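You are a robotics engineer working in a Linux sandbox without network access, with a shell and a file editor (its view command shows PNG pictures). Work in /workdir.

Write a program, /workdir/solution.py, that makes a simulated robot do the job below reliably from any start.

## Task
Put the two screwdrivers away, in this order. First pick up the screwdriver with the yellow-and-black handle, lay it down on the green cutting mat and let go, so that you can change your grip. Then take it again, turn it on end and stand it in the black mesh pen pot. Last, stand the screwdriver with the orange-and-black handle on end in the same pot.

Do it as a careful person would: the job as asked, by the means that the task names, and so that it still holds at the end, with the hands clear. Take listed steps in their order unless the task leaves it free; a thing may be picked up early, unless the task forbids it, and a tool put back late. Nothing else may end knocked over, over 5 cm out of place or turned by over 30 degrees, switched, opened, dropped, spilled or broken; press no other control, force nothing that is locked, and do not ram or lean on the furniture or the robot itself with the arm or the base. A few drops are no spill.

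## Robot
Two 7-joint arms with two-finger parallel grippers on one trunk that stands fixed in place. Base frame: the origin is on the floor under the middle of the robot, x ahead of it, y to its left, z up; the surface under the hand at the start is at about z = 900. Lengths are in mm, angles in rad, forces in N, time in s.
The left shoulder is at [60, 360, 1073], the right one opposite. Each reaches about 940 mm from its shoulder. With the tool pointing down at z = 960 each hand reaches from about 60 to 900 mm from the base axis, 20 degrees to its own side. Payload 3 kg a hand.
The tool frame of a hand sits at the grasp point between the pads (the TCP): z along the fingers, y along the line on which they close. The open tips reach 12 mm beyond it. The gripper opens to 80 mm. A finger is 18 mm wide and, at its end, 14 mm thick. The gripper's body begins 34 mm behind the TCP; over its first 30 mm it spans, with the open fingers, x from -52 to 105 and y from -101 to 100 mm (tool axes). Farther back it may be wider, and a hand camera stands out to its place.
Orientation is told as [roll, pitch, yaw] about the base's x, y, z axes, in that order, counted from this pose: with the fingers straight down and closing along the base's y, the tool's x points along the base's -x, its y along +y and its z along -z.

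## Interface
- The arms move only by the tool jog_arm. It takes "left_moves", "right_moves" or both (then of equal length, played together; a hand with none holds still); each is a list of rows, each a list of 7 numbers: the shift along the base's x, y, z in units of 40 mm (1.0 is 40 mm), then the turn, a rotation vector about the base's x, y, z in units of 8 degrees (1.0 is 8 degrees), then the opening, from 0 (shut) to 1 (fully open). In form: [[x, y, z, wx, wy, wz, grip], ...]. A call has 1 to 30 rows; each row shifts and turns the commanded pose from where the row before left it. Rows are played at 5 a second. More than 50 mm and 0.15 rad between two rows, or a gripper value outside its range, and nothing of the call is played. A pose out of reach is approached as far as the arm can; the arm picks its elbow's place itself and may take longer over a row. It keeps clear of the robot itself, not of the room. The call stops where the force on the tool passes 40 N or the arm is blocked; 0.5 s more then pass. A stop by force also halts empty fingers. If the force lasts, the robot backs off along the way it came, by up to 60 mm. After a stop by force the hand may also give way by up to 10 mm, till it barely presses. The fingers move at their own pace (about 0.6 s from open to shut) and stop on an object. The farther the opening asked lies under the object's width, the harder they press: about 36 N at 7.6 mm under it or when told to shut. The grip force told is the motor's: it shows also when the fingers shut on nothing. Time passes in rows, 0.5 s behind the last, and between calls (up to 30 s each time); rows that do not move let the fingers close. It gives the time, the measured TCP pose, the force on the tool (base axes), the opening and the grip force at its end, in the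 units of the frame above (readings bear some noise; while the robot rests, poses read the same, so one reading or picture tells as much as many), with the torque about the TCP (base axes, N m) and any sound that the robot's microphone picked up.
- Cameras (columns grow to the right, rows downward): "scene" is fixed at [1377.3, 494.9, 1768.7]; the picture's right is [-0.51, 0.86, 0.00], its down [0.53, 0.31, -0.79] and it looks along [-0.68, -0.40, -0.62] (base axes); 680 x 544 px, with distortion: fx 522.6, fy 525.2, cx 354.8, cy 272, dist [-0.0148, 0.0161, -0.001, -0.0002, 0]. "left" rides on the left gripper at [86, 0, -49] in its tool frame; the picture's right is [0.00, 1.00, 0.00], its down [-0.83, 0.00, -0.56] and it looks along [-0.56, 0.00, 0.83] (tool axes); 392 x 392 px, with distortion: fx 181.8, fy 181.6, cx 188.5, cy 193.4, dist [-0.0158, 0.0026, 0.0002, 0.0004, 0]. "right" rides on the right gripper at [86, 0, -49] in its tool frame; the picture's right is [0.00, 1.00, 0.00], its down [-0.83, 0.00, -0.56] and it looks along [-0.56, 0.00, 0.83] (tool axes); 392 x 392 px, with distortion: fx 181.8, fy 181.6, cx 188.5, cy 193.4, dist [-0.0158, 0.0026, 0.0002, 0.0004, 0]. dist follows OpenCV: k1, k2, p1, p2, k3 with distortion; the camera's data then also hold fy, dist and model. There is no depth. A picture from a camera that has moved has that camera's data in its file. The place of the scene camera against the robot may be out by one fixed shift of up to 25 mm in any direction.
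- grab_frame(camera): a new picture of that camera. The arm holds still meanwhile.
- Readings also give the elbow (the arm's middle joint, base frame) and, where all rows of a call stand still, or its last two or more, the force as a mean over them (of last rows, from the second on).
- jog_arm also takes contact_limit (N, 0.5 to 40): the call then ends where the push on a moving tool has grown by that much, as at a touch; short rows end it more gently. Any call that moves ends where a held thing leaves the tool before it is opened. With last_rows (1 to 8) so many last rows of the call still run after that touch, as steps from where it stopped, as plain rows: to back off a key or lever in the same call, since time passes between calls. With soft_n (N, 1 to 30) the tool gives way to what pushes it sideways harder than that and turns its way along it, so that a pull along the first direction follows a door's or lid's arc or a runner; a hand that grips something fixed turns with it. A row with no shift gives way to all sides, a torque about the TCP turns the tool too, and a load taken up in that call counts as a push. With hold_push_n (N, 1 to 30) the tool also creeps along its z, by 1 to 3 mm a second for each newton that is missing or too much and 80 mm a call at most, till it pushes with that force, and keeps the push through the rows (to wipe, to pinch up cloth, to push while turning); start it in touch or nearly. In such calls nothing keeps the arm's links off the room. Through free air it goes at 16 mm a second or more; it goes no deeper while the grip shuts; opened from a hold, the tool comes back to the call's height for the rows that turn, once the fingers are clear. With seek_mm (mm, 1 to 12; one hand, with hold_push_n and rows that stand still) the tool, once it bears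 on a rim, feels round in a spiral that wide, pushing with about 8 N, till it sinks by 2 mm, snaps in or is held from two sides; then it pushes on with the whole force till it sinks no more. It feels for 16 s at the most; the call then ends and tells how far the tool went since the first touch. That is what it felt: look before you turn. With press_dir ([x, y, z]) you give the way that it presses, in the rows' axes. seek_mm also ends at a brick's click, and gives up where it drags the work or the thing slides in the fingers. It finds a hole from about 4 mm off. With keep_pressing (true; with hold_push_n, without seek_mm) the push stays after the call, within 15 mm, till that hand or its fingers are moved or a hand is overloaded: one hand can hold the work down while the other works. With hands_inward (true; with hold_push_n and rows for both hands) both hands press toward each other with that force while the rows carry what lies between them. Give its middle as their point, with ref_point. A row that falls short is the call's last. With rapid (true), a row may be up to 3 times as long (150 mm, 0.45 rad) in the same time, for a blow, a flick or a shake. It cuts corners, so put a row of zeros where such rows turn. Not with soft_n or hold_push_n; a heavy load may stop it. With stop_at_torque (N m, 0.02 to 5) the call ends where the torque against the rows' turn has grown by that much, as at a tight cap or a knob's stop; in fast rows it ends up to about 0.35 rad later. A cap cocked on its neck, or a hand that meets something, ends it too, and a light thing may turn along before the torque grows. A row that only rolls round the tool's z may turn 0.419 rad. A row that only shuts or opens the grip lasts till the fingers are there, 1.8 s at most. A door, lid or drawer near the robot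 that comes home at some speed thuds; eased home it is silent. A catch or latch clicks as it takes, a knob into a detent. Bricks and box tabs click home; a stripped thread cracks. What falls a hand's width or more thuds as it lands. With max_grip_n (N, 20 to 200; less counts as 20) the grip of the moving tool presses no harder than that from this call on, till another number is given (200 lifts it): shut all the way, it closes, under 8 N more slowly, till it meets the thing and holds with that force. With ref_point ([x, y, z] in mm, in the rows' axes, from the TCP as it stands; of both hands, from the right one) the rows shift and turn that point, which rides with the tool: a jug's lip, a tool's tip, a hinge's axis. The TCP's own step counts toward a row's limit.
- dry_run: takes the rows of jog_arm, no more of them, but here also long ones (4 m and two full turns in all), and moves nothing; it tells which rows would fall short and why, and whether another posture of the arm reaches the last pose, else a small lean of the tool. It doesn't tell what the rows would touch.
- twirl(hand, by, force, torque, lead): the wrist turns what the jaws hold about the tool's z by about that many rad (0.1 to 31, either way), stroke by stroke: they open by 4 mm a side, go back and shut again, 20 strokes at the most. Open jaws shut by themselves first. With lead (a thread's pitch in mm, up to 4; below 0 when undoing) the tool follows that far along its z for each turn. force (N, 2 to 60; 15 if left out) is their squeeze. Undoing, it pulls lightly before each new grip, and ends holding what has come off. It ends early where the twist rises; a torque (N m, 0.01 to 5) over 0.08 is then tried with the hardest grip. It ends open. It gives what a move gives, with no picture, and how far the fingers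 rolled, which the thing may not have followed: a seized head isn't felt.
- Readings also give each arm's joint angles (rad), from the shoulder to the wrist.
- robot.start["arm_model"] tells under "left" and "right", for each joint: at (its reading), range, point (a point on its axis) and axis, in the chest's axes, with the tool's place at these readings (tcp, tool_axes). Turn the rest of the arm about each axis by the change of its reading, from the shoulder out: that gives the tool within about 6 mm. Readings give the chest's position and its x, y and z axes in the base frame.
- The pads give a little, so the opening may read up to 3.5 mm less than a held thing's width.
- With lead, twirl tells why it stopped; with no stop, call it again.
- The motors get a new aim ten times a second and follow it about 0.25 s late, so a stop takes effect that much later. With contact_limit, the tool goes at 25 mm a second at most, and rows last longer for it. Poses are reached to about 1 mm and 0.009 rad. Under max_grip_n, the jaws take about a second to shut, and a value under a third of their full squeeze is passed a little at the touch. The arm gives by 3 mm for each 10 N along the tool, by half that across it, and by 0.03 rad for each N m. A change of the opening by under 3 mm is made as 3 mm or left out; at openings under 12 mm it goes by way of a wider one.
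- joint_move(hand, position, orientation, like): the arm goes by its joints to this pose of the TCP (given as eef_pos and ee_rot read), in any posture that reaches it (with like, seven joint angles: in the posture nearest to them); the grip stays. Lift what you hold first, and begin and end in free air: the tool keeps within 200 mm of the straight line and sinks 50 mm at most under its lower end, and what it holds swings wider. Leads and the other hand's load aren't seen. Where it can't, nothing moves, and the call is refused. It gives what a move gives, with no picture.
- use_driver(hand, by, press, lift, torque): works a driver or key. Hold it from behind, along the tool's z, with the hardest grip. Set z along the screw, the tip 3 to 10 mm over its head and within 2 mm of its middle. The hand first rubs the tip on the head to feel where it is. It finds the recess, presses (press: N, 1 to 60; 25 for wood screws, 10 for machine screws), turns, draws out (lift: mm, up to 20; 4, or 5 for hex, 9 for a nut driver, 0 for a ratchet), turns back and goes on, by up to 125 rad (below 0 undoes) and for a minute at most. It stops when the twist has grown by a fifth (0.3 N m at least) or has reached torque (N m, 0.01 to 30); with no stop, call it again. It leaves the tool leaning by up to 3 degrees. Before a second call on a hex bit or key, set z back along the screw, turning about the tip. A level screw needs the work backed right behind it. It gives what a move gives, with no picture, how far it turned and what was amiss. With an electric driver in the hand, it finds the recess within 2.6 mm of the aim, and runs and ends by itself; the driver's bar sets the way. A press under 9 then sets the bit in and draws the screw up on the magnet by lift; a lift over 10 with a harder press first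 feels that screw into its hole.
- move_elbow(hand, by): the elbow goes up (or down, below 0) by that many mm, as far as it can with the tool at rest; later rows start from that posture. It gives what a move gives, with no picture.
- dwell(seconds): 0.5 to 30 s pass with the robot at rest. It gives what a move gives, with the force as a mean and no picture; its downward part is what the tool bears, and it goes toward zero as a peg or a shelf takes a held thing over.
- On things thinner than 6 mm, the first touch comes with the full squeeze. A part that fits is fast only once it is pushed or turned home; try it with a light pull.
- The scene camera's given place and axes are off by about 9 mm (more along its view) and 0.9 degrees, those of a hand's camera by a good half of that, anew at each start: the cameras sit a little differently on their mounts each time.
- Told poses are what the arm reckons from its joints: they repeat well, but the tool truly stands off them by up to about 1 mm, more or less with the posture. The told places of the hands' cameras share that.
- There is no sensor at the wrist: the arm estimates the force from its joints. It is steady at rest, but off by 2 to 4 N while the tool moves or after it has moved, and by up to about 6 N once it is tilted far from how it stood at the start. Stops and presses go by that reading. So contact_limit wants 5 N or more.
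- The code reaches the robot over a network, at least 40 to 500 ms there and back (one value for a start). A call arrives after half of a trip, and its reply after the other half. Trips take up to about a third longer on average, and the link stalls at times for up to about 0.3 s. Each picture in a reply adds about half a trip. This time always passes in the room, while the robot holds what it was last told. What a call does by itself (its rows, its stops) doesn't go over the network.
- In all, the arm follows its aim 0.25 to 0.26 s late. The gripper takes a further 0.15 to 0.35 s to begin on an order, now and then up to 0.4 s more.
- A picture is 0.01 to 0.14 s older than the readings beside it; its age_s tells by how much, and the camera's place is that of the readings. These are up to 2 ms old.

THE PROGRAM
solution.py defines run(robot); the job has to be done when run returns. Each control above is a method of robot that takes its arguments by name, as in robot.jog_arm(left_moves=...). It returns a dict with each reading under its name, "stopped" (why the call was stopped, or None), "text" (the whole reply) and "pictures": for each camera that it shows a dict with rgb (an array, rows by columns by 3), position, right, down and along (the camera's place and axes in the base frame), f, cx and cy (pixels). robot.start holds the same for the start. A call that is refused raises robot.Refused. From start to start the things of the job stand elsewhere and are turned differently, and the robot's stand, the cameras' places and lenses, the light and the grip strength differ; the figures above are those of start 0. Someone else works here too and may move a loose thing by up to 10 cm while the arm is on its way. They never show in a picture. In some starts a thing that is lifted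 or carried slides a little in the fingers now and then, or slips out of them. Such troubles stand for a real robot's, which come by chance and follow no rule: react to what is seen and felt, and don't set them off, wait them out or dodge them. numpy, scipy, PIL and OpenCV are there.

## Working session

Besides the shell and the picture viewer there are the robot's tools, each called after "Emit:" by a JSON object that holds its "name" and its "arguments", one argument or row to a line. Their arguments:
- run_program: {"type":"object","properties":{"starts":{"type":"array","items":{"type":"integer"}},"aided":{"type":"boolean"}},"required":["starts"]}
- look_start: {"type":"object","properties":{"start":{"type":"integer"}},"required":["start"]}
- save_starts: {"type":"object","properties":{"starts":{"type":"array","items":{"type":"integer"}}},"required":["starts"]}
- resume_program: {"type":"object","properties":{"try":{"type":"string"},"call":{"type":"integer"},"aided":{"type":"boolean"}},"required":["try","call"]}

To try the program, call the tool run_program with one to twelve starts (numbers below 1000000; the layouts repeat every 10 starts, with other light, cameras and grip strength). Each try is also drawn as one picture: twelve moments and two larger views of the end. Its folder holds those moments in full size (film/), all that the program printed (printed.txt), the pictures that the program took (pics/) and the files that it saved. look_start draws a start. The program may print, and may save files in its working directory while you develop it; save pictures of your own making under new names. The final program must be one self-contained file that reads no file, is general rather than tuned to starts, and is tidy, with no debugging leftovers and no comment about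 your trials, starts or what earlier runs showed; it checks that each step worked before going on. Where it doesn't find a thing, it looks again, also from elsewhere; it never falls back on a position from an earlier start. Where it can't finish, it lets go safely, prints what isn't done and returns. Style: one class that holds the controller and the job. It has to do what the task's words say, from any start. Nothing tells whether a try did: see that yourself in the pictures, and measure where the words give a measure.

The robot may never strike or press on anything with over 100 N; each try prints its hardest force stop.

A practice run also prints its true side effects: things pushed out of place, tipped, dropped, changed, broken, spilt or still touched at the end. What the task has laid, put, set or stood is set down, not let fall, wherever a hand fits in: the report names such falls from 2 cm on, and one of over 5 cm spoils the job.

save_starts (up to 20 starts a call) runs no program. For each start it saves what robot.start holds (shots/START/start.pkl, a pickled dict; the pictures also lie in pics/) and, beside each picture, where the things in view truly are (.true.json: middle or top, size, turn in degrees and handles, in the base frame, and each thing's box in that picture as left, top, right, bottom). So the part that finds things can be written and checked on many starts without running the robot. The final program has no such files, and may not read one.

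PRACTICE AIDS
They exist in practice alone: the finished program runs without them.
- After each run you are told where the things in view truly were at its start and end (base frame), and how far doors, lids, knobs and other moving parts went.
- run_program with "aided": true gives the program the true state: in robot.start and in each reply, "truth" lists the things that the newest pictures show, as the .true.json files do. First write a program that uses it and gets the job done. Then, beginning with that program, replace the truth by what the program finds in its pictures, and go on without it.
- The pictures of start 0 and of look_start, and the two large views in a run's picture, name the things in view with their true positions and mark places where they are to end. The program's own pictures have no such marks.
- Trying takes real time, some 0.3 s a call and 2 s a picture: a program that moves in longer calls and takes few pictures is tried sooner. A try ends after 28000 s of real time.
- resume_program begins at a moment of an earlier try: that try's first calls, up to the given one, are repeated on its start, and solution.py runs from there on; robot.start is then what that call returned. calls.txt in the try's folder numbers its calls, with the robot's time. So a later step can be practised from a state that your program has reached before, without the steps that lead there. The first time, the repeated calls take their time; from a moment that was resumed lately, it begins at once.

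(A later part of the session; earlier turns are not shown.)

```bash
cd /workdir; for s in 0 1 2 3; do echo == $s; grep -v '^    fit' runs/007_start$s/log.txt | awk '/^line_up.*None/{p=1} p{print} /^stand_in_pot/{p=0}' | grep -v 'see_pot\|see_standing(orange) -> None' | grep 'PIC\|6.0 t\|13.0 t\|sink\|see_held' | uniq | cut -c1-175 | head -$([ $s = 2 ] && echo 22 || echo 16); done
```

```text
== 0
  jog 77 left n30 6.0 t 149.7 at [381.0, -78.5, 1047.7] w 5.0 g 36.3 F [1.4, -0.2, 1.9] q7 0.623 stopped in row 29 (left hand): the force on the tool changed by as much as was
PIC v24 right call 78 yellow butt [381.8, -102.3, 902.2] way [-0.02, 0.15, 0.99] orange butt [416.2, -291.1, 915.0] way [0.14, -0.99, 0.0] pot [391.0, -110.0, 949.0] tilt 0
see_held(left) -> {butt=[383.9, -98.0, 901.6] way=[-0.05, 0.08, 1.0] match=0.82 black=0.93} [0.0s]
sink(left) -> True [0.1s]
PIC v25 left call 83 yellow butt [382.4, -102.1, 900.8] way [-0.07, 0.1, 0.99] orange butt [416.2, -291.1, 915.0] way [0.14, -0.99, 0.0] pot [391.0, -110.0, 949.0] tilt 0
PIC v26 right call 84 yellow butt [382.4, -102.1, 900.8] way [-0.07, 0.1, 0.99] orange butt [416.2, -291.1, 915.0] way [0.14, -0.99, 0.0] pot [391.0, -110.0, 949.0] tilt 0
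  jog 111 right n29 6.0 t 220.2 at [411.6, -133.0, 1033.4] w 5.0 g 35.6 F [4.3, -3.1, 2.0] q7 0.567 stopped in row 29 (right hand): the force on the tool changed by as much as
PIC v33 left call 112 yellow butt [382.4, -102.1, 900.8] way [-0.07, 0.1, 0.99] orange butt [400.6, -117.8, 901.9] way [0.07, -0.11, 0.99] pot [391.0, -110.0, 949.0] tilt 0
see_held(right) -> {butt=[405.2, -124.6, 897.1] way=[0.02, -0.02, 1.0] match=0.83 black=0.94} [0.0s]
sink(right) -> True [0.1s]
PIC v34 left call 117 yellow butt [382.4, -102.1, 900.8] way [-0.07, 0.1, 0.99] orange butt [401.3, -119.4, 900.2] way [0.04, -0.05, 1.0] pot [391.0, -110.0, 949.0] tilt 0
PIC v35 right call 118 yellow butt [382.4, -102.1, 900.8] way [-0.07, 0.1, 0.99] orange butt [401.3, -119.4, 900.2] way [0.04, -0.05, 1.0] pot [391.0, -110.0, 949.0] tilt 0
== 1
  jog 62 left n30 6.0 t 108.9 at [353.5, 123.4, 1049.6] w 5.4 g 22.8 F [-1.4, -3.0, -1.1] q7 0.553 stopped in row 30 (left hand): the force on the tool changed by as much as w
PIC v19 right call 63 yellow butt [354.9, 103.0, 900.8] way [-0.02, 0.12, 0.99] orange butt [470.5, -215.4, 915.0] way [-0.18, 0.98, 0.0] pot [364.0, 94.0, 949.0] tilt 0
see_held(left) -> {butt=[357.2, 104.8, 901.7] way=[-0.05, 0.08, 1.0] match=0.82 black=0.94} [0.0s]
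sink(left) -> True [0.1s]
PIC v20 left call 68 yellow butt [355.7, 102.0, 900.8] way [-0.03, 0.12, 0.99] orange butt [470.5, -215.4, 915.0] way [-0.18, 0.98, 0.0] pot [364.0, 94.0, 949.0] tilt 0
PIC v21 right call 69 yellow butt [355.7, 102.0, 900.8] way [-0.03, 0.12, 0.99] orange butt [470.5, -215.4, 915.0] way [-0.18, 0.98, 0.0] pot [364.0, 94.0, 949.0] tilt 0
  jog 111 right n30 6.0 t 182.7 at [384.0, 64.8, 1045.3] w 5.4 g 22.4 F [-1.1, 1.0, 2.5] q7 0.7 stopped in row 30 (right hand): the force on the tool changed by as much as was
PIC v31 left call 112 yellow butt [355.7, 102.0, 900.8] way [-0.03, 0.12, 0.99] orange butt [370.8, 84.8, 902.5] way [0.09, -0.14, 0.99] pot [364.0, 94.0, 949.0] tilt 0
see_held(right) -> {butt=[376.6, 75.8, 901.0] way=[0.02, -0.02, 1.0] match=0.81 black=0.93} [0.0s]
sink(right) -> True [0.1s]
PIC v32 left call 117 yellow butt [355.7, 102.0, 900.8] way [-0.03, 0.12, 0.99] orange butt [371.3, 84.5, 900.3] way [0.04, -0.07, 1.0] pot [364.0, 94.0, 949.0] tilt 0
PIC v33 right call 118 yellow butt [355.7, 102.0, 900.8] way [-0.03, 0.12, 0.99] orange butt [371.3, 84.5, 900.3] way [0.04, -0.07, 1.0] pot [364.0, 94.0, 949.0] tilt 0
== 2
  jog 131 left n30 6.0 t 226.2 at [440.1, 115.0, 1049.7] w 5.1 g 26.3 F [1.0, -0.3, 0.6] q7 0.552 stopped in row 28 (left hand): the force on the tool changed by as much as wa
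PIC v34 right call 132 yellow butt [439.8, 89.7, 902.2] way [-0.02, 0.15, 0.99] orange butt [300.8, -369.9, 915.0] way [-0.14, 0.99, 0.0] pot [447.0, 81.0, 949.0] tilt 1
see_held(left) -> {butt=[442.3, 95.0, 901.5] way=[-0.05, 0.07, 1.0] match=0.82 black=0.94} [0.0s]
sink(left) -> True [0.1s]
PIC v35 left call 137 yellow butt [439.5, 91.0, 902.8] way [0.27, -0.22, 0.94] orange butt [300.8, -369.9, 915.0] way [-0.14, 0.99, 0.0] pot [447.0, 81.0, 949.0] tilt 0
PIC v36 right call 138 yellow butt [439.5, 91.0, 902.8] way [0.27, -0.22, 0.94] orange butt [300.8, -369.9, 915.0] way [-0.14, 0.99, 0.0] pot [447.0, 81.0, 949.0] tilt 0
  jog 165 right n30 6.0 t 276.8 at [432.5, 89.2, 1117.3] w 5.1 g 26.1 F [-2.2, 2.5, -4.1] q7 0.955 stopped in row 15 (right hand): the force on the tool changed by as much as 
  jog 166 right n17 6.0 t 277.8 at [432.8, 89.5, 1117.1] w 5.1 g 25.8 F [-2.1, 2.6, -2.7] q7 0.955 stopped in row 2 (right hand): the force on the tool changed by as much as w
  jog 167 right n17 13.0 t 278.9 at [432.9, 89.5, 1115.8] w 5.1 g 25.9 F [-3.0, 3.3, -5.4] q7 0.953 stopped in row 3 (right hand): the force on the tool changed by as much as 
  jog 168 right n17 13.0 t 280.1 at [433.0, 89.4, 1113.6] w 5.1 g 26.7 F [-2.5, 2.2, -5.3] q7 0.948 stopped in row 3 (right hand): the force on the tool changed by as much as 
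  jog 169 right n16 13.0 t 281.2 at [432.7, 89.9, 1113.1] w 5.5 g 25.5 F [-2.2, 2.3, -1.6] q7 0.948 stopped in row 3 (right hand): the force on the tool changed by as much as 
PIC v43 left call 170 yellow butt [439.4, 90.9, 902.8] way [0.3, -0.18, 0.94] orange butt [432.0, 99.5, 971.1] way [0.0, -0.05, 1.0] pot [447.0, 81.0, 949.0] tilt 0
see_held(right) -> {butt=[434.3, 91.6, 966.1] way=[-0.03, 0.02, 1.0] match=0.79 black=0.93} [0.0s]
sink(right) -> False [0.1s]
PIC v44 left call 172 yellow butt [439.4, 90.9, 902.8] way [0.3, -0.18, 0.94] orange butt [430.2, 98.5, 1031.2] way [0.02, -0.05, 1.0] pot [447.0, 81.0, 949.0] tilt 0
see_held(right) -> {butt=[433.9, 90.6, 1027.2] way=[-0.03, 0.02, 1.0] match=0.84 black=0.93} [0.0s]
PIC v45 left call 174 yellow butt [439.4, 90.9, 902.8] way [0.3, -0.18, 0.94] orange butt [432.2, 95.7, 1027.1] way [0.02, -0.04, 1.0] pot [447.0, 81.0, 949.0] tilt 0
see_held(right) -> {butt=[436.3, 87.8, 1023.2] way=[-0.03, 0.04, 1.0] match=0.84 black=0.92} [0.0s]
  jog 175 right n30 6.0 t 288.1 at [435.1, 87.9, 1111.8] w 5.5 g 25.4 F [-2.5, 2.9, -2.2] q7 0.955 stopped in row 15 (right hand): the force on the tool changed by as much as 
  jog 176 right n17 6.0 t 289.1 at [435.5, 87.8, 1111.3] w 5.5 g 25.7 F [-1.6, 1.5, -3.4] q7 0.953 stopped in row 2 (right hand): the force on the tool changed by as much as w
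  jog 177 right n17 13.0 t 290.2 at [435.7, 87.5, 1110.2] w 5.5 g 26.4 F [-2.5, 3.1, -0.4] q7 0.949 stopped in row 3 (right hand): the force on the tool changed by as much as 
  jog 178 right n17 13.0 t 291.2 at [435.7, 87.9, 1110.0] w 5.5 g 25.5 F [-2.0, 3.9, -1.9] q7 0.951 stopped in row 3 (right hand): the force on the tool changed by as much as 
== 3
  jog 67 left n30 6.0 t 106.0 at [460.6, 56.8, 1049.5] w 5.2 g 24.1 F [2.0, -3.4, -1.8] q7 0.63 stopped in row 30 (left hand): the force on the tool changed by as much as was 
PIC v21 right call 68 yellow butt [461.8, 33.7, 902.2] way [-0.02, 0.15, 0.99] orange butt [508.3, -216.1, 915.0] way [-0.52, -0.86, 0.0] pot [472.0, 27.0, 949.0] tilt 0
see_held(left) -> {butt=[465.2, 39.5, 900.1] way=[-0.05, 0.08, 1.0] match=0.82 black=0.93} [0.0s]
sink(left) -> True [0.1s]
PIC v22 left call 73 yellow butt [460.7, 33.0, 900.8] way [-0.03, 0.12, 0.99] orange butt [508.3, -216.1, 915.0] way [-0.52, -0.86, 0.0] pot [472.0, 27.0, 949.0] tilt 0
PIC v23 right call 74 yellow butt [460.7, 33.0, 900.8] way [-0.03, 0.12, 0.99] orange butt [508.3, -216.1, 915.0] way [-0.52, -0.86, 0.0] pot [472.0, 27.0, 949.0] tilt 0
  jog 117 right n30 6.0 t 182.9 at [493.7, 3.5, 1048.5] w 5.2 g 24.2 F [-1.5, -2.4, -0.8] q7 0.777 stopped in row 30 (right hand): the force on the tool changed by as much as 
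PIC v34 left call 118 yellow butt [460.7, 33.0, 900.8] way [-0.03, 0.12, 0.99] orange butt [487.8, 13.2, 901.0] way [-0.02, 0.02, 1.0] pot [472.0, 27.0, 949.0] tilt 0
see_held(right) -> {butt=[487.3, 13.9, 898.7] way=[0.02, -0.03, 1.0] match=0.83 black=0.93} [0.0s]
sink(right) -> True [0.1s]
PIC v35 left call 123 yellow butt [460.7, 33.0, 900.8] way [-0.03, 0.12, 0.99] orange butt [488.6, 13.4, 900.3] way [-0.05, 0.05, 1.0] pot [472.0, 27.0, 949.0] tilt 0
PIC v36 right call 124 yellow butt [460.7, 33.0, 900.8] way [-0.03, 0.12, 0.99] orange butt [488.6, 13.4, 900.3] way [-0.05, 0.05, 1.0] pot [472.0, 27.0, 949.0] tilt 0
```

```bash
cd /workdir && ls && cat build.sh && cat src/head.py && cat src/see.py
```

```text
base.py
build.sh
core.py
dbg1.py
dbg2.py
dbg3.py
dbg4.py
exp1.py
exp2.py
exp3.py
exp4.py
final.py
kin.py
mont.py
pics
ptest.py
runs
shots
solution.py
spot.py
src
start0
util.py
view
#!/bin/sh
cd /workdir
cat src/head.py src/see.py src/plan.py src/move.py src/job.py > core.py
cat core.py src/tail.py > final.py
if [ "$1" = final ]; then cp final.py solution.py; else cat core.py src/dev.py > solution.py; fi
python3 -c "import ast;ast.parse(open('solution.py').read())"
"""Put the two screwdrivers away in the mesh pen pot.

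The yellow one is first carried by its handle to a bare part of the cutting mat and let go there.
Each screwdriver is then taken by its shaft, turned on end and stood in the pot on its heavy
handle, while the other hand's camera watches. Lengths are in mm, in the robot's base frame.
"""
from contextlib import suppress
from functools import partial
from itertools import chain
from types import SimpleNamespace

import cv2
import numpy as np
from scipy.optimize import least_squares
from scipy.spatial.transform import Rotation

EX, EY, UP = np.eye(3)
STILL = np.zeros(3)

SIDE = {"left": 1, "right": -1}
OTHER = {"left": "right", "right": "left"}
SHOULDER = {"left": (60.0, 360.0, 1073.0), "right": (60.0, -360.0, 1073.0)}
TOOL_DOWN = np.diag([-1.0, 1.0, -1.0])
WRIST_RANGE = np.radians(160.0)
CAMERA_AT = np.array([86.0, 0.0, -49.0])
CAMERA_ALONG = np.array([-0.56, 0.0, 0.83])
# Points on the side of the hand that faces the work: its body, the box under it and the camera.
HAND_FACE = np.array([(x, y, -34.0) for x in (-30, 0, 30) for y in range(-100, 101, 20)]
                     + [(x, y, -34.0) for x in (-52, 65, 85, 105) for y in (-20, 0, 20)])
FINGERS = np.array([(0.0, y, 0.0) for y in (-45, -30, 30, 45)])
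GRIP_OPENING = 0.72

BENCH_Z = 900.0
CLUTTER_Z = 1030.0
MAT_THICKNESS = 3.0
PLAN_CORNER = np.array([100.0, -760.0])
PLAN_CELL = 4.0
PLAN_SHAPE = (220, 380)

POT_RADIUS = 40.0
POT_HEIGHT = 98.0
POT_BAND = 7.0
POT_FLOOR_Z = BENCH_Z + 2.0
POT_RIM_Z = BENCH_Z + POT_HEIGHT

# A screwdriver is told by its butt and the way its tip points. The handle has three bands,
# each a list of (distance from the butt, radius): coloured butt, black grip, coloured neck.
HUES = {"yellow": (40.0, 72.0), "orange": (10.0, 32.0)}
BANDS = (
    ((0.0, 6.0), (4.0, 11.5), (10.0, 15.0), (18.0, 16.0)),
    ((18.0, 16.0), (45.0, 16.0), (65.0, 14.6), (81.0, 12.3)),
    ((81.0, 12.3), (99.0, 12.8), (104.0, 11.5), (106.5, 8.0)),
)
LENGTH = 214.0
HANDLE_RADIUS = 15.5
NECK_AT = 94.0
HANDLE_GRIP = 58.0
SHAFT_GRIP = 145.0
SHAFT_LEAN = np.radians(12.0)
LYING_FREEDOMS = ((EX, STILL), (EY, STILL), (STILL, UP))


def unit(vector):
    vector = np.asarray(vector, float)
    return vector / np.linalg.norm(vector, axis=-1, keepdims=True)


def level(angle):
    """Horizontal unit vector(s) at this azimuth."""
    angle = np.asarray(angle, float)
    return np.stack([np.cos(angle), np.sin(angle), np.zeros_like(angle)], -1)


def azimuth(vector):
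    return np.arctan2(vector[..., 1], vector[..., 0])


def wrap(angle):
    return (angle + np.pi) % (2 * np.pi) - np.pi


def turn(rotation_vector):
    return Rotation.from_rotvec(rotation_vector).as_matrix()


def frame(x_hint, z_axis):
    """Axes (as columns) with z as given and x as near to the hint as can be."""
    z = unit(z_axis)
    y = unit(np.cross(z, x_hint))
    return np.stack([np.cross(y, z), y, z], -1)


def at_height(point, z):
    return np.array([point[0], point[1], z], float)


def gap(a, b):
    """Horizontal distance."""
    return np.linalg.norm((np.asarray(a) - np.asarray(b))[..., :2], axis=-1)


def grid(*axes):
    return np.stack(np.meshgrid(*axes, indexing="ij"), -1).reshape(-1, len(axes)).astype(float)


def ramp(value, low, high):
    return np.clip((value - low) / (high - low), 0.0, 1.0)


def project(view, points):
    """Pixel places and depths of points in a view."""
    local = (np.asarray(points, float) - view.eye) @ view.axes
    depth = local[..., 2]
    flat = np.clip(local[..., :2] / np.maximum(depth, 1.0)[..., None], -3.0, 3.0)
    r2 = np.minimum((flat ** 2).sum(-1, keepdims=True), 2.5)
    return flat * (1 + view.dist[0] * r2 + view.dist[1] * r2 ** 2) * view.focal + view.centre, depth


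def hit(view, pixels, z):
    """Where the rays through these pixels meet the level z."""
    flat = (np.asarray(pixels, float) - view.centre) / view.focal
    r2 = (flat ** 2).sum(-1, keepdims=True)
    flat = flat / (1 + view.dist[0] * r2 + view.dist[1] * r2 ** 2)
    rays = np.concatenate([flat, np.ones_like(r2)], -1) @ view.axes.T
    return view.eye + rays * (z - view.eye[2]) / np.minimum(rays[..., 2:], -1e-3)


def sample(image, pixels, outside=0.0):
    """Bilinear values of a one-channel image at pixel places."""
    flat = np.asarray(pixels, np.float32).reshape(-1, 2)
    padded = np.zeros(((len(flat) // 1024 + 1) * 1024, 2), np.float32)
    padded[:len(flat)] = flat
    values = cv2.remap(image, padded.reshape(-1, 1024, 2), None, cv2.INTER_LINEAR, borderValue=outside)
    return values.ravel()[:len(flat)].reshape(np.shape(pixels)[:-1])


def plan_points(z):
    """The middles of the cells of the bench's plan, at a height."""
    cells = np.moveaxis(np.indices(PLAN_SHAPE), 0, -1)
    return np.dstack([PLAN_CORNER + PLAN_CELL * cells, np.full(PLAN_SHAPE, z)])


def on_plan(plan, points):
    """The values of a plan under these points; 0 beyond it."""
    return sample(np.float32(plan), ((points[..., :2] - PLAN_CORNER) / PLAN_CELL)[..., ::-1])


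def inset(mask):
    """How far each cell lies within a mask, in cells; negative outside."""
    inner, outer = (cv2.distanceTransform(np.uint8(part), cv2.DIST_L2, 5) for part in (mask > 0, mask == 0))
    return np.clip(inner - outer, -200.0, 200.0)


def apart(pose, other):
    """How much two poses differ, in mm, with 0.01 rad counted as 1 mm."""
    return max(np.linalg.norm(pose[0] - other[0]), 100 * Rotation.from_matrix(pose[1] @ other[1].T).magnitude())


def raised(pose, z):
    return at_height(pose[0], z), pose[1]


class ScrewdriverJob:
    """Controls the two arms and does the job. A pose is a position and the tool's axes (columns)."""

    def __init__(self, robot):
        self.robot = robot
        self.readings = dict(robot.start)
        self.opening = dict.fromkeys(SIDE, 1.0)
        self.mount = {camera: np.zeros(6) for camera in (*SIDE, "scene")}
        self.overviews = []
        self.plan = None
        self.pot = None
        self.lying = dict.fromkeys(HUES)
        self.held = dict.fromkeys(SIDE)
        self.standing = {}
        self.laid_on_mat = False

    # ------------------------------------------------------------------ pictures

    def look(self, camera, overview=False):
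        """A new view. An overview, taken from above with the hand open, is kept for the plan."""
        if overview and self.opening[camera] < 1.0:
            self.set_opening(camera, 1.0)
        view = self.develop(camera, self.robot.grab_frame(camera=camera)["pictures"][camera])
        if overview:
            self.overviews.append(view)
        return view

    def develop(self, camera, picture):
        """A picture as a view: white-balanced against the bench, with its cue maps and camera."""
        rgb = picture["rgb"].astype(np.float32)
        pixels = rgb[::3, ::3].reshape(-1, 3)
        level_of = pixels.min(1)
        low, high = np.percentile(level_of, [72, 94])
        rgb /= np.maximum(np.median(pixels[(level_of >= low) & (level_of <= high)], 0), 1.0)
        smooth = cv2.GaussianBlur(rgb, (0, 0), 0.7)
        hue, saturation, value = cv2.split(cv2.cvtColor(smooth, cv2.COLOR_RGB2HSV))
        chroma = saturation * value
        green = ramp((smooth[..., 1] - smooth[..., 0]) / (value + 0.05), 0.08, 0.2)
        rows, columns = np.indices(value.shape)
        fingers = (rows > 335) | (rows > 232) & (np.abs(columns - picture["cx"]) > 55)
        unmasked = np.float32(~fingers if camera in SIDE else np.ones_like(fingers))
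        view = SimpleNamespace(
            camera=camera, rgb=rgb, light=smooth.mean(2), unmasked=unmasked,
            dark=ramp(value, 0.62, 0.42) * ramp(chroma, 0.22, 0.12) * (1 - green),
            colour={name: ramp(chroma, 0.08, 0.36) * ramp(saturation, 0.2, 0.35)
                    * ramp(hue, first - 4, first) * ramp(hue, last + 4, last)
                    for name, (first, last) in HUES.items()},
            told_eye=np.array(picture["position"], float),
            told_axes=np.column_stack([picture["right"], picture["down"], picture["along"]]),
            focal=np.array([picture["f"], picture.get("fy", picture["f"])], float),
            centre=np.array([picture["cx"], picture["cy"]], float),
            dist=np.array(picture.get("dist", [0.0, 0.0]), float))
        return self.remount(view, self.mount[camera])

    @staticmethod
    def remount(view, mount):
        """Sets a view's camera to its told place, corrected by a shift and turn in its own axes."""
        view.eye = view.told_eye + view.told_axes @ mount[:3]
        view.axes = view.told_axes @ turn(mount[3:])
        return view

    # ------------------------------------------------------------------ seeing the pot

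    @staticmethod
    def pot_match(view, feet):
        """For each trial foot point: how well a dark rim ring and a dark base disc show there."""
        feet = np.asarray(feet, float).reshape(-1, 1, 3)
        out = level(np.linspace(0, 2 * np.pi, 48, endpoint=False))
        middle = feet.mean((0, 1))

        def across(ring, width):
            """Pixel steps across a ring's outline, outward."""
            pixels, depth = project(view, middle + ring)
            along = unit(np.roll(pixels, -1, 0) - np.roll(pixels, 1, 0))
            normal = along[:, ::-1] * [1, -1]
            normal *= np.sign(np.sum(normal * (pixels - pixels.mean(0))))
            return normal * (1.0 + width * view.focal[0] / np.maximum(depth, 30.0))[:, None]

        def light(pixels):
            return sample(view.light, pixels, np.nan)

        ring = out * (POT_RADIUS - 1.0) + UP * (POT_HEIGHT - POT_BAND / 2)
        pixels, step = project(view, feet + ring)[0], across(ring, 3.0)
        rim = np.minimum(light(pixels + step), light(pixels - step)) - light(pixels)
        facing = np.sum(out * (view.eye - middle - out * POT_RADIUS), -1) > 0
        ring = out * (POT_RADIUS - 0.5) + UP * np.where(facing, 0.0, POT_BAND)[:, None]
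        pixels, step = project(view, feet + ring)[0], across(ring, 0.5)
        base = light(pixels + step) - light(pixels - step)
        return [np.maximum(np.nan_to_num(cue), -0.02).mean(1) for cue in (rim, base)]

    def fit_pot(self, view, foot, reach, free_height):
        """The pot's best foot point within reach of a guess, and how well it matches."""
        step = max(reach / 6.0, 0.5)
        while True:
            span = np.arange(-reach, reach + step / 2, step)
            toward = (view.eye - foot) / np.linalg.norm(view.eye - foot)
            depths = span[::2] * 1.5 if free_height else [0.0]
            steps = grid(span, span, depths)
            feet = foot + steps * [1, 1, 0] + steps[:, 2:] * toward
            rim, base = self.pot_match(view, feet)
            best = np.argmax(rim + base)
            foot = feet[best]
            if step < 0.3:
                return SimpleNamespace(foot=foot, rim=rim[best], base=base[best], match=rim[best] + base[best])
            reach, step = 4 * step / 2.5, step / 2.5

    def see_pot(self, view, free_height=False):
        """The pot as this view shows it, or None."""
        xs, ys = np.arange(120.0, 820.0, 4.0), np.arange(-700.0, 700.0, 4.0)
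        spots = grid(xs, ys, [BENCH_Z + 3])
        pixels, depth = project(view, spots)
        plan = np.where(depth > 40, sample(view.light, pixels, 0.5), 0.5).reshape(len(xs), len(ys))
        radius = 4.0 * np.hypot(*np.mgrid[-15:16, -15:16])
        disc, around = (np.float32(mask / mask.sum()) for mask in (radius < 34, (radius > 46) & (radius < 58)))
        inside = cv2.filter2D(plan, -1, disc)
        blot = cv2.filter2D(np.log(plan + 0.05), -1, around) - np.log(inside + 0.05)
        peaks = np.flatnonzero((blot == cv2.dilate(blot, np.ones((13, 13)))) & (blot > 0.2) & (inside < 0.5))
        peaks = peaks[np.argsort(-blot.ravel()[peaks])][:12]
        fits = [self.fit_pot(view, at_height(spots[peak], BENCH_Z), 15.0, free_height) for peak in peaks]
        fits = [fit for fit in fits if fit.rim > 0.08 and fit.base > 0.08]
        return max(fits, key=lambda fit: fit.match, default=None)

    @staticmethod
    def solve_mount(views, feet):
        """The camera's error on its mount that makes several sightings of the pot agree."""
        sightings = [(foot - view.eye) @ view.axes for view, foot in zip(views, feet)]

        def misses(x):
            out = [x[:3] / 5.0, x[3:6] / 0.007]
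            for view, sighting in zip(views, sightings):
                miss = ((at_height(x[6:], BENCH_Z) - view.told_eye) @ view.told_axes - x[:3]) @ turn(x[3:6]) - sighting
                ray = unit(sighting)
                out.append((miss - 0.6 * ray * (miss @ ray)) / 0.7)
            return np.concatenate(out)

        result = least_squares(misses, np.r_[np.zeros(6), feet[0][:2]], x_scale=[1, 1, 1, .003, .003, .003, 1, 1])
        return result.x[:6], at_height(result.x[6:], BENCH_Z), np.abs(result.fun[6:]).max() * 0.7

    # ------------------------------------------------------------------ seeing a screwdriver

    @staticmethod
    def outlines(view, butt, way):
        """The pixel outlines of a handle's three bands, with their numbers, farthest first."""
        axes = frame(EX if abs(way[0]) < 0.7 else EY, way)
        circle = level(np.linspace(0, 2 * np.pi, 20, endpoint=False)) @ axes.T
        rings = np.array(BANDS)
        pixels = project(view, butt + rings[..., 0, None, None] * way + rings[..., 1, None, None] * circle)[0]
        abeam = (view.eye - butt) @ way
        distance = np.maximum(rings[:, 0, 0] - abeam, abeam - rings[:, -1, 0])
        return [(band, cv2.convexHull(np.float32(pixels[band].reshape(-1, 2)))[:, 0]) for band in np.argsort(-distance)]

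    def render(self, view, butt, way, box):
        """The shares of coloured and of black handle in each pixel of a box (left, top, right, bottom)."""
        fine = 3
        size = box[2:] - box[:2]
        canvas = np.zeros((size[1] * fine, size[0] * fine, 2), np.uint8)
        for band, outline in self.outlines(view, butt, way):
            corners = np.int32(np.round(((outline - box[:2] + 0.5) * fine - 0.5) * 16))
            cv2.fillConvexPoly(canvas, corners, (0, 255) if band == 1 else (255, 0), cv2.LINE_8, 4)
        small = cv2.resize(canvas, tuple(map(int, size)), interpolation=cv2.INTER_AREA)
        return cv2.split(cv2.GaussianBlur(np.float32(small) / 255, (0, 0), 0.9))

    def fit_driver(self, name, view, butt, way, freedoms):
        """Refines a screwdriver's pose along the given freedoms, each a (shift, turn about the neck).

        The result's match is the overlap of the expected and the seen colour, and its black the
        share of the grip that looks black.
        """
        shifts, turns = np.array(freedoms).transpose(1, 0, 2)
        corners = np.concatenate([outline for _, outline in self.outlines(view, butt, way)])
        margin = 5 + 0.12 * np.ptp(corners, axis=0).max()
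        box = np.int32(np.clip(np.r_[corners.min(0) - margin, corners.max(0) + margin], 0, view.light.shape[::-1] * 2))
        if min(box[2:] - box[:2]) < 6:
            return SimpleNamespace(butt=butt, way=way, match=0.0, black=0.0)
        colour, dark = (cue[box[1]:box[3], box[0]:box[2]] for cue in (view.colour[name], view.dark))

        def pose(x):
            turned = turn(x @ turns / 60.0) @ way
            return butt + NECK_AT * (way - turned) + x @ shifts, turned

        def misses(x):
            paint, black = self.render(view, *pose(x), box)
            return np.concatenate([0.05 * x, (paint - colour).ravel(), 0.5 * (black * (1 - dark)).ravel()])

        x = np.zeros(len(freedoms))
        now = misses(x)
        for _ in range(20):
            slopes = np.column_stack([misses(x + nudge) - misses(x - nudge) for nudge in np.eye(len(x)) * 0.5])
            step = -np.linalg.solve(slopes.T @ slopes, slopes.T @ now)
            trials = [(misses(x + step * gain), x + step * gain) for gain in (0.5, 1.0, 2.5)]
            better, moved = min(trials, key=lambda trial: trial[0] @ trial[0])
            if better @ better > now @ now * 0.9995:
                break
            now, x = better, moved
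        butt, way = pose(x)
        paint, black = self.render(view, butt, way, box)
        near = cv2.dilate(paint + black, np.ones((7, 7))) > 0.1
        return SimpleNamespace(
            butt=butt, way=way,
            match=np.minimum(paint, colour).sum() / (np.maximum(paint, colour)[near].sum() + 5),
            black=(black * dark).sum() / (black.sum() + 1))

    @staticmethod
    def driver_match(name, view, butts, ways):
        """A quick score for many trial poses: colour on butt and neck, black between them."""
        def along(image, *places):
            points = butts[:, None] + np.array(places)[:, None] * ways[:, None]
            toward = view.eye - points
            outward = unit(toward - np.sum(toward * ways[:, None], -1, keepdims=True) * ways[:, None])
            return sample(image, project(view, points + 9.0 * outward)[0]).mean(1)

        colour = cv2.GaussianBlur(view.colour[name], (0, 0), 1.0)
        return (along(colour, 87, 94, 101) + 0.7 * along(colour, 3, 7)
                + along(view.dark, 26, 38, 50, 62, 72) - 0.5 * along(colour, 120, 130))

    def see_lying(self, name, view):
        """A screwdriver that lies with its whole handle in this view, or None."""
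        count, _, stats, centres = cv2.connectedComponentsWithStats(np.uint8(view.colour[name] > 0.5))
        ways = level(np.radians(np.arange(0, 360, 5)))
        trials = []
        for blob in range(1, count):
            neck = hit(view, centres[blob], BENCH_Z + HANDLE_RADIUS + 5)
            area = stats[blob, cv2.CC_STAT_AREA] * (project(view, neck)[1] / view.focal[0]) ** 2
            if 150 < area < 2500 and 150 < neck[0] < 900 and abs(neck[1]) < 720:
                butts = self.at_rest(neck) - NECK_AT * ways
                scores = self.driver_match(name, view, butts, ways)
                trials.append((scores.max(), butts[scores.argmax()], ways[scores.argmax()]))
        trials.sort(key=lambda trial: -trial[0])
        fits = [self.fit_driver(name, view, butt, way, LYING_FREEDOMS) for score, butt, way in trials[:4] if score > 1.2]
        fits = [fit for fit in fits if fit.match > 0.45 and fit.black > 0.6 and sample(
            view.unmasked, project(view, fit.butt + np.array([[-5.0], [50.0], [115.0]]) * fit.way)[0]).min() > 0.5]
        return max(fits, key=lambda fit: fit.match + fit.black, default=None)

    def see_held(self, hand, view, may_swing=True):
        """The held screwdriver as the other hand sees it; it may have slid or swung between the pads."""
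        held = self.held[hand]
        position, axes = self.pose(hand)
        butt, way = position + axes @ held.butt, axes @ held.way
        along = (position - butt) @ way
        slides, swings = grid(np.arange(-42, 43, 3), np.radians(np.arange(-36, 37, 3)) if may_swing else [0]).T
        ways = Rotation.from_rotvec(swings[:, None] * axes[:, 1]).apply(way)
        butts = butt + along * way - (along + slides[:, None]) * ways
        best = self.driver_match(held.name, view, butts, ways).argmax()
        freedoms = [(ways[best], STILL), (np.cross(ways[best], axes[:, 1]), STILL)] + [(STILL, axes[:, 1])] * may_swing
        return self.fit_driver(held.name, view, butts[best], ways[best], freedoms)

    def see_standing(self, name, views):
        """Where a screwdriver's neck shows in the pot's mouth, from the pot's axis; None unless it does in all views."""
        offsets = grid(np.arange(-36, 37, 2), np.arange(-36, 37, 2), np.arange(-14, 15, 2))
        offsets = offsets[gap(offsets, STILL) < 36]
        points = at_height(self.pot, POT_FLOOR_Z + NECK_AT) + offsets
        shown = np.min([sample(view.colour[name], project(view, points)[0]) for view in views], axis=0) > 0.4
        return offsets[shown].mean(0) * [1, 1, 0] if shown.sum() > 60 else None
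```

```bash
cd /workdir && cat src/plan.py && cat src/move.py
```

```text
    # ------------------------------------------------------------------ the plan of the bench

    def draw_plan(self):
        """Works out from the overviews where the mat is, what is bare and where there is room above."""
        cells = plan_points(BENCH_Z)
        green, pale = np.zeros((2, *PLAN_SHAPE), bool)
        nearest = np.full(PLAN_SHAPE, np.inf)
        for view in self.overviews:
            hue, saturation, value = cv2.split(cv2.cvtColor(cv2.GaussianBlur(view.rgb, (0, 0), 1.0), cv2.COLOR_RGB2HSV))
            view.green = np.float32((hue > 130) & (hue < 200) & (saturation > 0.17) & (value > 0.15))
            for operation in (cv2.MORPH_CLOSE, cv2.MORPH_OPEN):
                view.green = cv2.morphologyEx(view.green, operation, np.ones((3, 3)))
            view.pale = np.float32((saturation < 0.17) & (value > 0.5))
            pixels, depth = project(view, cells)
            distance = np.linalg.norm(cells - view.eye, axis=-1)
            better = (depth > 50) & (sample(view.unmasked, pixels) > 0.99) & (distance < nearest)
            nearest[better] = distance[better]
            green[better] = sample(view.green, pixels[better]) > 0.5
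            pale[better] = sample(view.pale, pixels[better]) > 0.5
        mat = np.zeros(PLAN_SHAPE, np.uint8)
        _, labels, stats, _ = cv2.connectedComponentsWithStats(np.uint8(green))
        patches = np.uint8(green & (stats[labels, cv2.CC_STAT_AREA] > 300))
        if patches.any():
            cv2.fillConvexPoly(mat, cv2.convexHull(cv2.findNonZero(patches)), 1)
        within_mat = inset(mat) > 3
        bare = cv2.morphologyEx(np.uint8(green | pale & ~within_mat), cv2.MORPH_CLOSE, np.ones((3, 3)))
        bench = inset(bare) > 6
        edge = PLAN_CORNER[0] + PLAN_CELL * (np.median(bench.argmax(0)[bench.any(0)]) - 6)
        self.plan = SimpleNamespace(mat=mat, bare_mat=PLAN_CELL * inset(green & (mat > 0)),
                                    bare=PLAN_CELL * inset(bare * (cells[..., 0] > edge + 30)))
        for view in self.overviews:
            floor = hit(view, np.moveaxis(np.indices(view.light.shape)[::-1], 0, -1), BENCH_Z)
            clear = np.uint8((view.green + view.pale * (1 - on_plan(within_mat, floor)) > 0.5) | (floor[..., 0] < edge + 10))
            for driver in filter(None, self.lying.values()):
                for pixel, depth in zip(*project(view, driver.butt + np.arange(0, LENGTH, 10)[:, None] * driver.way)):
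                    if depth > 80:
                        cv2.circle(clear, tuple(map(int, pixel)), int(28 * view.focal[0] / depth), 1, -1)
            view.room = inset(cv2.morphologyEx(clear, cv2.MORPH_CLOSE, np.ones((5, 5))) * view.unmasked)

    def room(self, points):
        """How far points in the air are from things: from the pot, and by the best sight of bare ground past them."""
        room = np.where(points[..., 2] > CLUTTER_Z, 200.0, -50.0)
        for view in self.overviews:
            pixels, depth = project(view, points)
            seen = sample(view.room, pixels, -50.0) * depth / view.focal[0]
            room = np.where(depth > 50, np.maximum(room, seen), room)
        top = POT_FLOOR_Z + LENGTH + 10 if self.standing else POT_RIM_Z + 10
        return np.where(points[..., 2] < top, np.minimum(room, gap(points, self.pot) - POT_RADIUS), room)

    def at_rest(self, point):
        """This place at the height of the axis of a screwdriver that lies there."""
        on_mat = on_plan(self.plan.mat, point) > 0.5
        return at_height(point, BENCH_Z + MAT_THICKNESS * on_mat + HANDLE_RADIUS)

    # ------------------------------------------------------------------ moving

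    def pose(self, hand):
        return (np.array(self.readings[f"{hand}_eef_pos"], float),
                Rotation.from_euler("xyz", self.readings[f"{hand}_ee_rot"]).as_matrix() @ TOOL_DOWN)

    @staticmethod
    def easy_yaw(hand, position):
        """The tool's yaw at which the wrist is in the middle of its range."""
        return azimuth(position - SHOULDER[hand]) - SIDE[hand] * np.pi / 4

    def attitude(self, hand, pose):
        """A pose's tilt (a rotation vector) with its yaw, counted within the wrist's range, added as z."""
        turned = pose[1] @ TOOL_DOWN
        _, _, z, w = Rotation.from_matrix(turned).as_quat()
        middle = self.easy_yaw(hand, pose[0])
        yaw = middle + wrap(2 * np.arctan2(z, w) - middle)
        return at_height(Rotation.from_matrix(turn(-yaw * UP) @ turned).as_rotvec(), yaw)

    def wrist_room(self, hand, pose):
        """How far the wrist is from the end of its range at a pose."""
        return WRIST_RANGE - abs(self.attitude(hand, pose)[2] - self.easy_yaw(hand, pose[0]))

    def path(self, hand, start, goal, stride=40.0, swing=0.13):
        """Poses along a straight way, turning in the sense that the wrist can."""
        first, last = self.attitude(hand, start), self.attitude(hand, goal)
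        angle = gap(first, last) + abs(last[2] - first[2])
        count = int(max(np.linalg.norm(goal[0] - start[0]) / stride, angle / swing)) + 1
        return [(position, turn(attitude * UP) @ turn(attitude * [1, 1, 0]) @ TOOL_DOWN) for position, attitude
                in zip(np.linspace(start[0], goal[0], count + 1), np.linspace(first, last, count + 1))][1:]

    def rows(self, hand, poses):
        return {f"{hand}_moves": [
            [*map(float, (end[0] - start[0]) / 40.0),
             *map(float, Rotation.from_matrix(end[1] @ start[1].T).as_rotvec() / np.radians(8.0)), self.opening[hand]]
            for start, end in zip([self.pose(hand)] + poses, poses)]}

    def reachable(self, hand, *goals):
        poses = [self.pose(hand)]
        for goal in goals:
            poses += self.path(hand, poses[-1], goal, stride=250.0, swing=0.8)
        return "every row is in reach" in self.robot.dry_run(**self.rows(hand, poses[1:31]))["text"]

    def jog(self, hand, poses, **options):
        """Plays poses as rows and returns why the robot stopped early, if it did."""
        self.readings.update(self.robot.jog_arm(**self.rows(hand, poses), **options))
        held = self.held[hand]
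        if held and self.readings[f"{hand}_width"] < 2.5:
            self.forget_held(hand)
            raise RuntimeError(f"the {held.name} screwdriver slipped out of the fingers")
        return self.readings["stopped"]

    def go(self, hand, goal, stride=40.0, slack=2.0, touch=None):
        """Moves the tool straight to a pose. With touch (N), returns whether it met something first."""
        options = {"contact_limit": touch} if touch else {}
        for _ in range(5):
            if apart(self.pose(hand), goal) < slack:
                return False
            stopped = self.jog(hand, self.path(hand, self.pose(hand), goal, stride)[:30], **options)
            if stopped and touch:
                return True
            if stopped:
                raise RuntimeError(f"the {hand} arm was {stopped}")
        if apart(self.pose(hand), goal) > slack + 3:
            raise RuntimeError(f"the {hand} arm cannot reach {np.round(goal[0])}")
        return False

    def lower(self, hand, goal, enough, touch=6.0):
        """Feels its way down to a pose, till a touch below the height enough or two touches at one height."""
        height = np.inf
        while self.go(hand, goal, stride=4.5, slack=1.5, touch=touch):
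            last, height = height, self.pose(hand)[0][2]
            if height < enough or height > last - 1.5:
                break
        return self.pose(hand)[0][2] < enough

    def travel(self, hand, goal, slack=2.0):
        """Goes to a pose over the top of all that stands on the bench."""
        height = POT_FLOOR_Z + LENGTH + 60 if self.standing else CLUTTER_Z + 30
        for pose in (self.pose(hand), goal):
            self.go(hand, raised(pose, max(pose[0][2], height)), slack=max(slack, 10.0))
        self.go(hand, goal, slack=slack)

    def park(self, hand):
        self.travel(hand, (np.array([380.0, SIDE[hand] * 500.0, 1250.0]), TOOL_DOWN), slack=20.0)

    def set_opening(self, hand, opening):
        self.opening[hand] = opening
        self.jog(hand, [self.pose(hand)])
        return self.readings[f"{hand}_width"]

    @staticmethod
    def looking_down(eye, top_azimuth):
        """The tool's pose that points its camera straight down from eye."""
        axes = frame(level(top_azimuth), -UP) @ frame(EX, CAMERA_ALONG).T
        return eye - axes @ CAMERA_AT, axes

    def watching_pot(self, hand):
        """The pose from which a hand sees the pot and what the other hand holds over it."""
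        toward = level(-SIDE[hand] * np.radians(105.0))
        return self.pot - 200 * toward + 210 * UP, frame(UP, toward - 0.21 * UP)

    @staticmethod
    def gripping(driver, along, lean=0.0, facing=1):
        """The pose for gripping a lying screwdriver; facing 1 has the hand's camera on the side of the tip."""
        ahead = facing * driver.way
        return driver.butt + along * driver.way + 1.5 * UP, frame(ahead, -UP * np.cos(lean) - ahead * np.sin(lean))

    @staticmethod
    def placing(held, butt, way, back):
        """The pose that puts the held screwdriver there, with the wrist on the side back."""
        axes = frame(back, way) @ frame(-UP, held.way).T
        return butt - axes @ held.butt, axes

    def forget_held(self, hand):
        """Takes it that the held screwdriver now lies below where it was."""
        held, self.held[hand] = self.held[hand], None
        position, axes = self.pose(hand)
        self.lying[held.name] = SimpleNamespace(
            butt=self.at_rest(position + axes @ held.butt), way=level(azimuth(axes @ held.way)))
```

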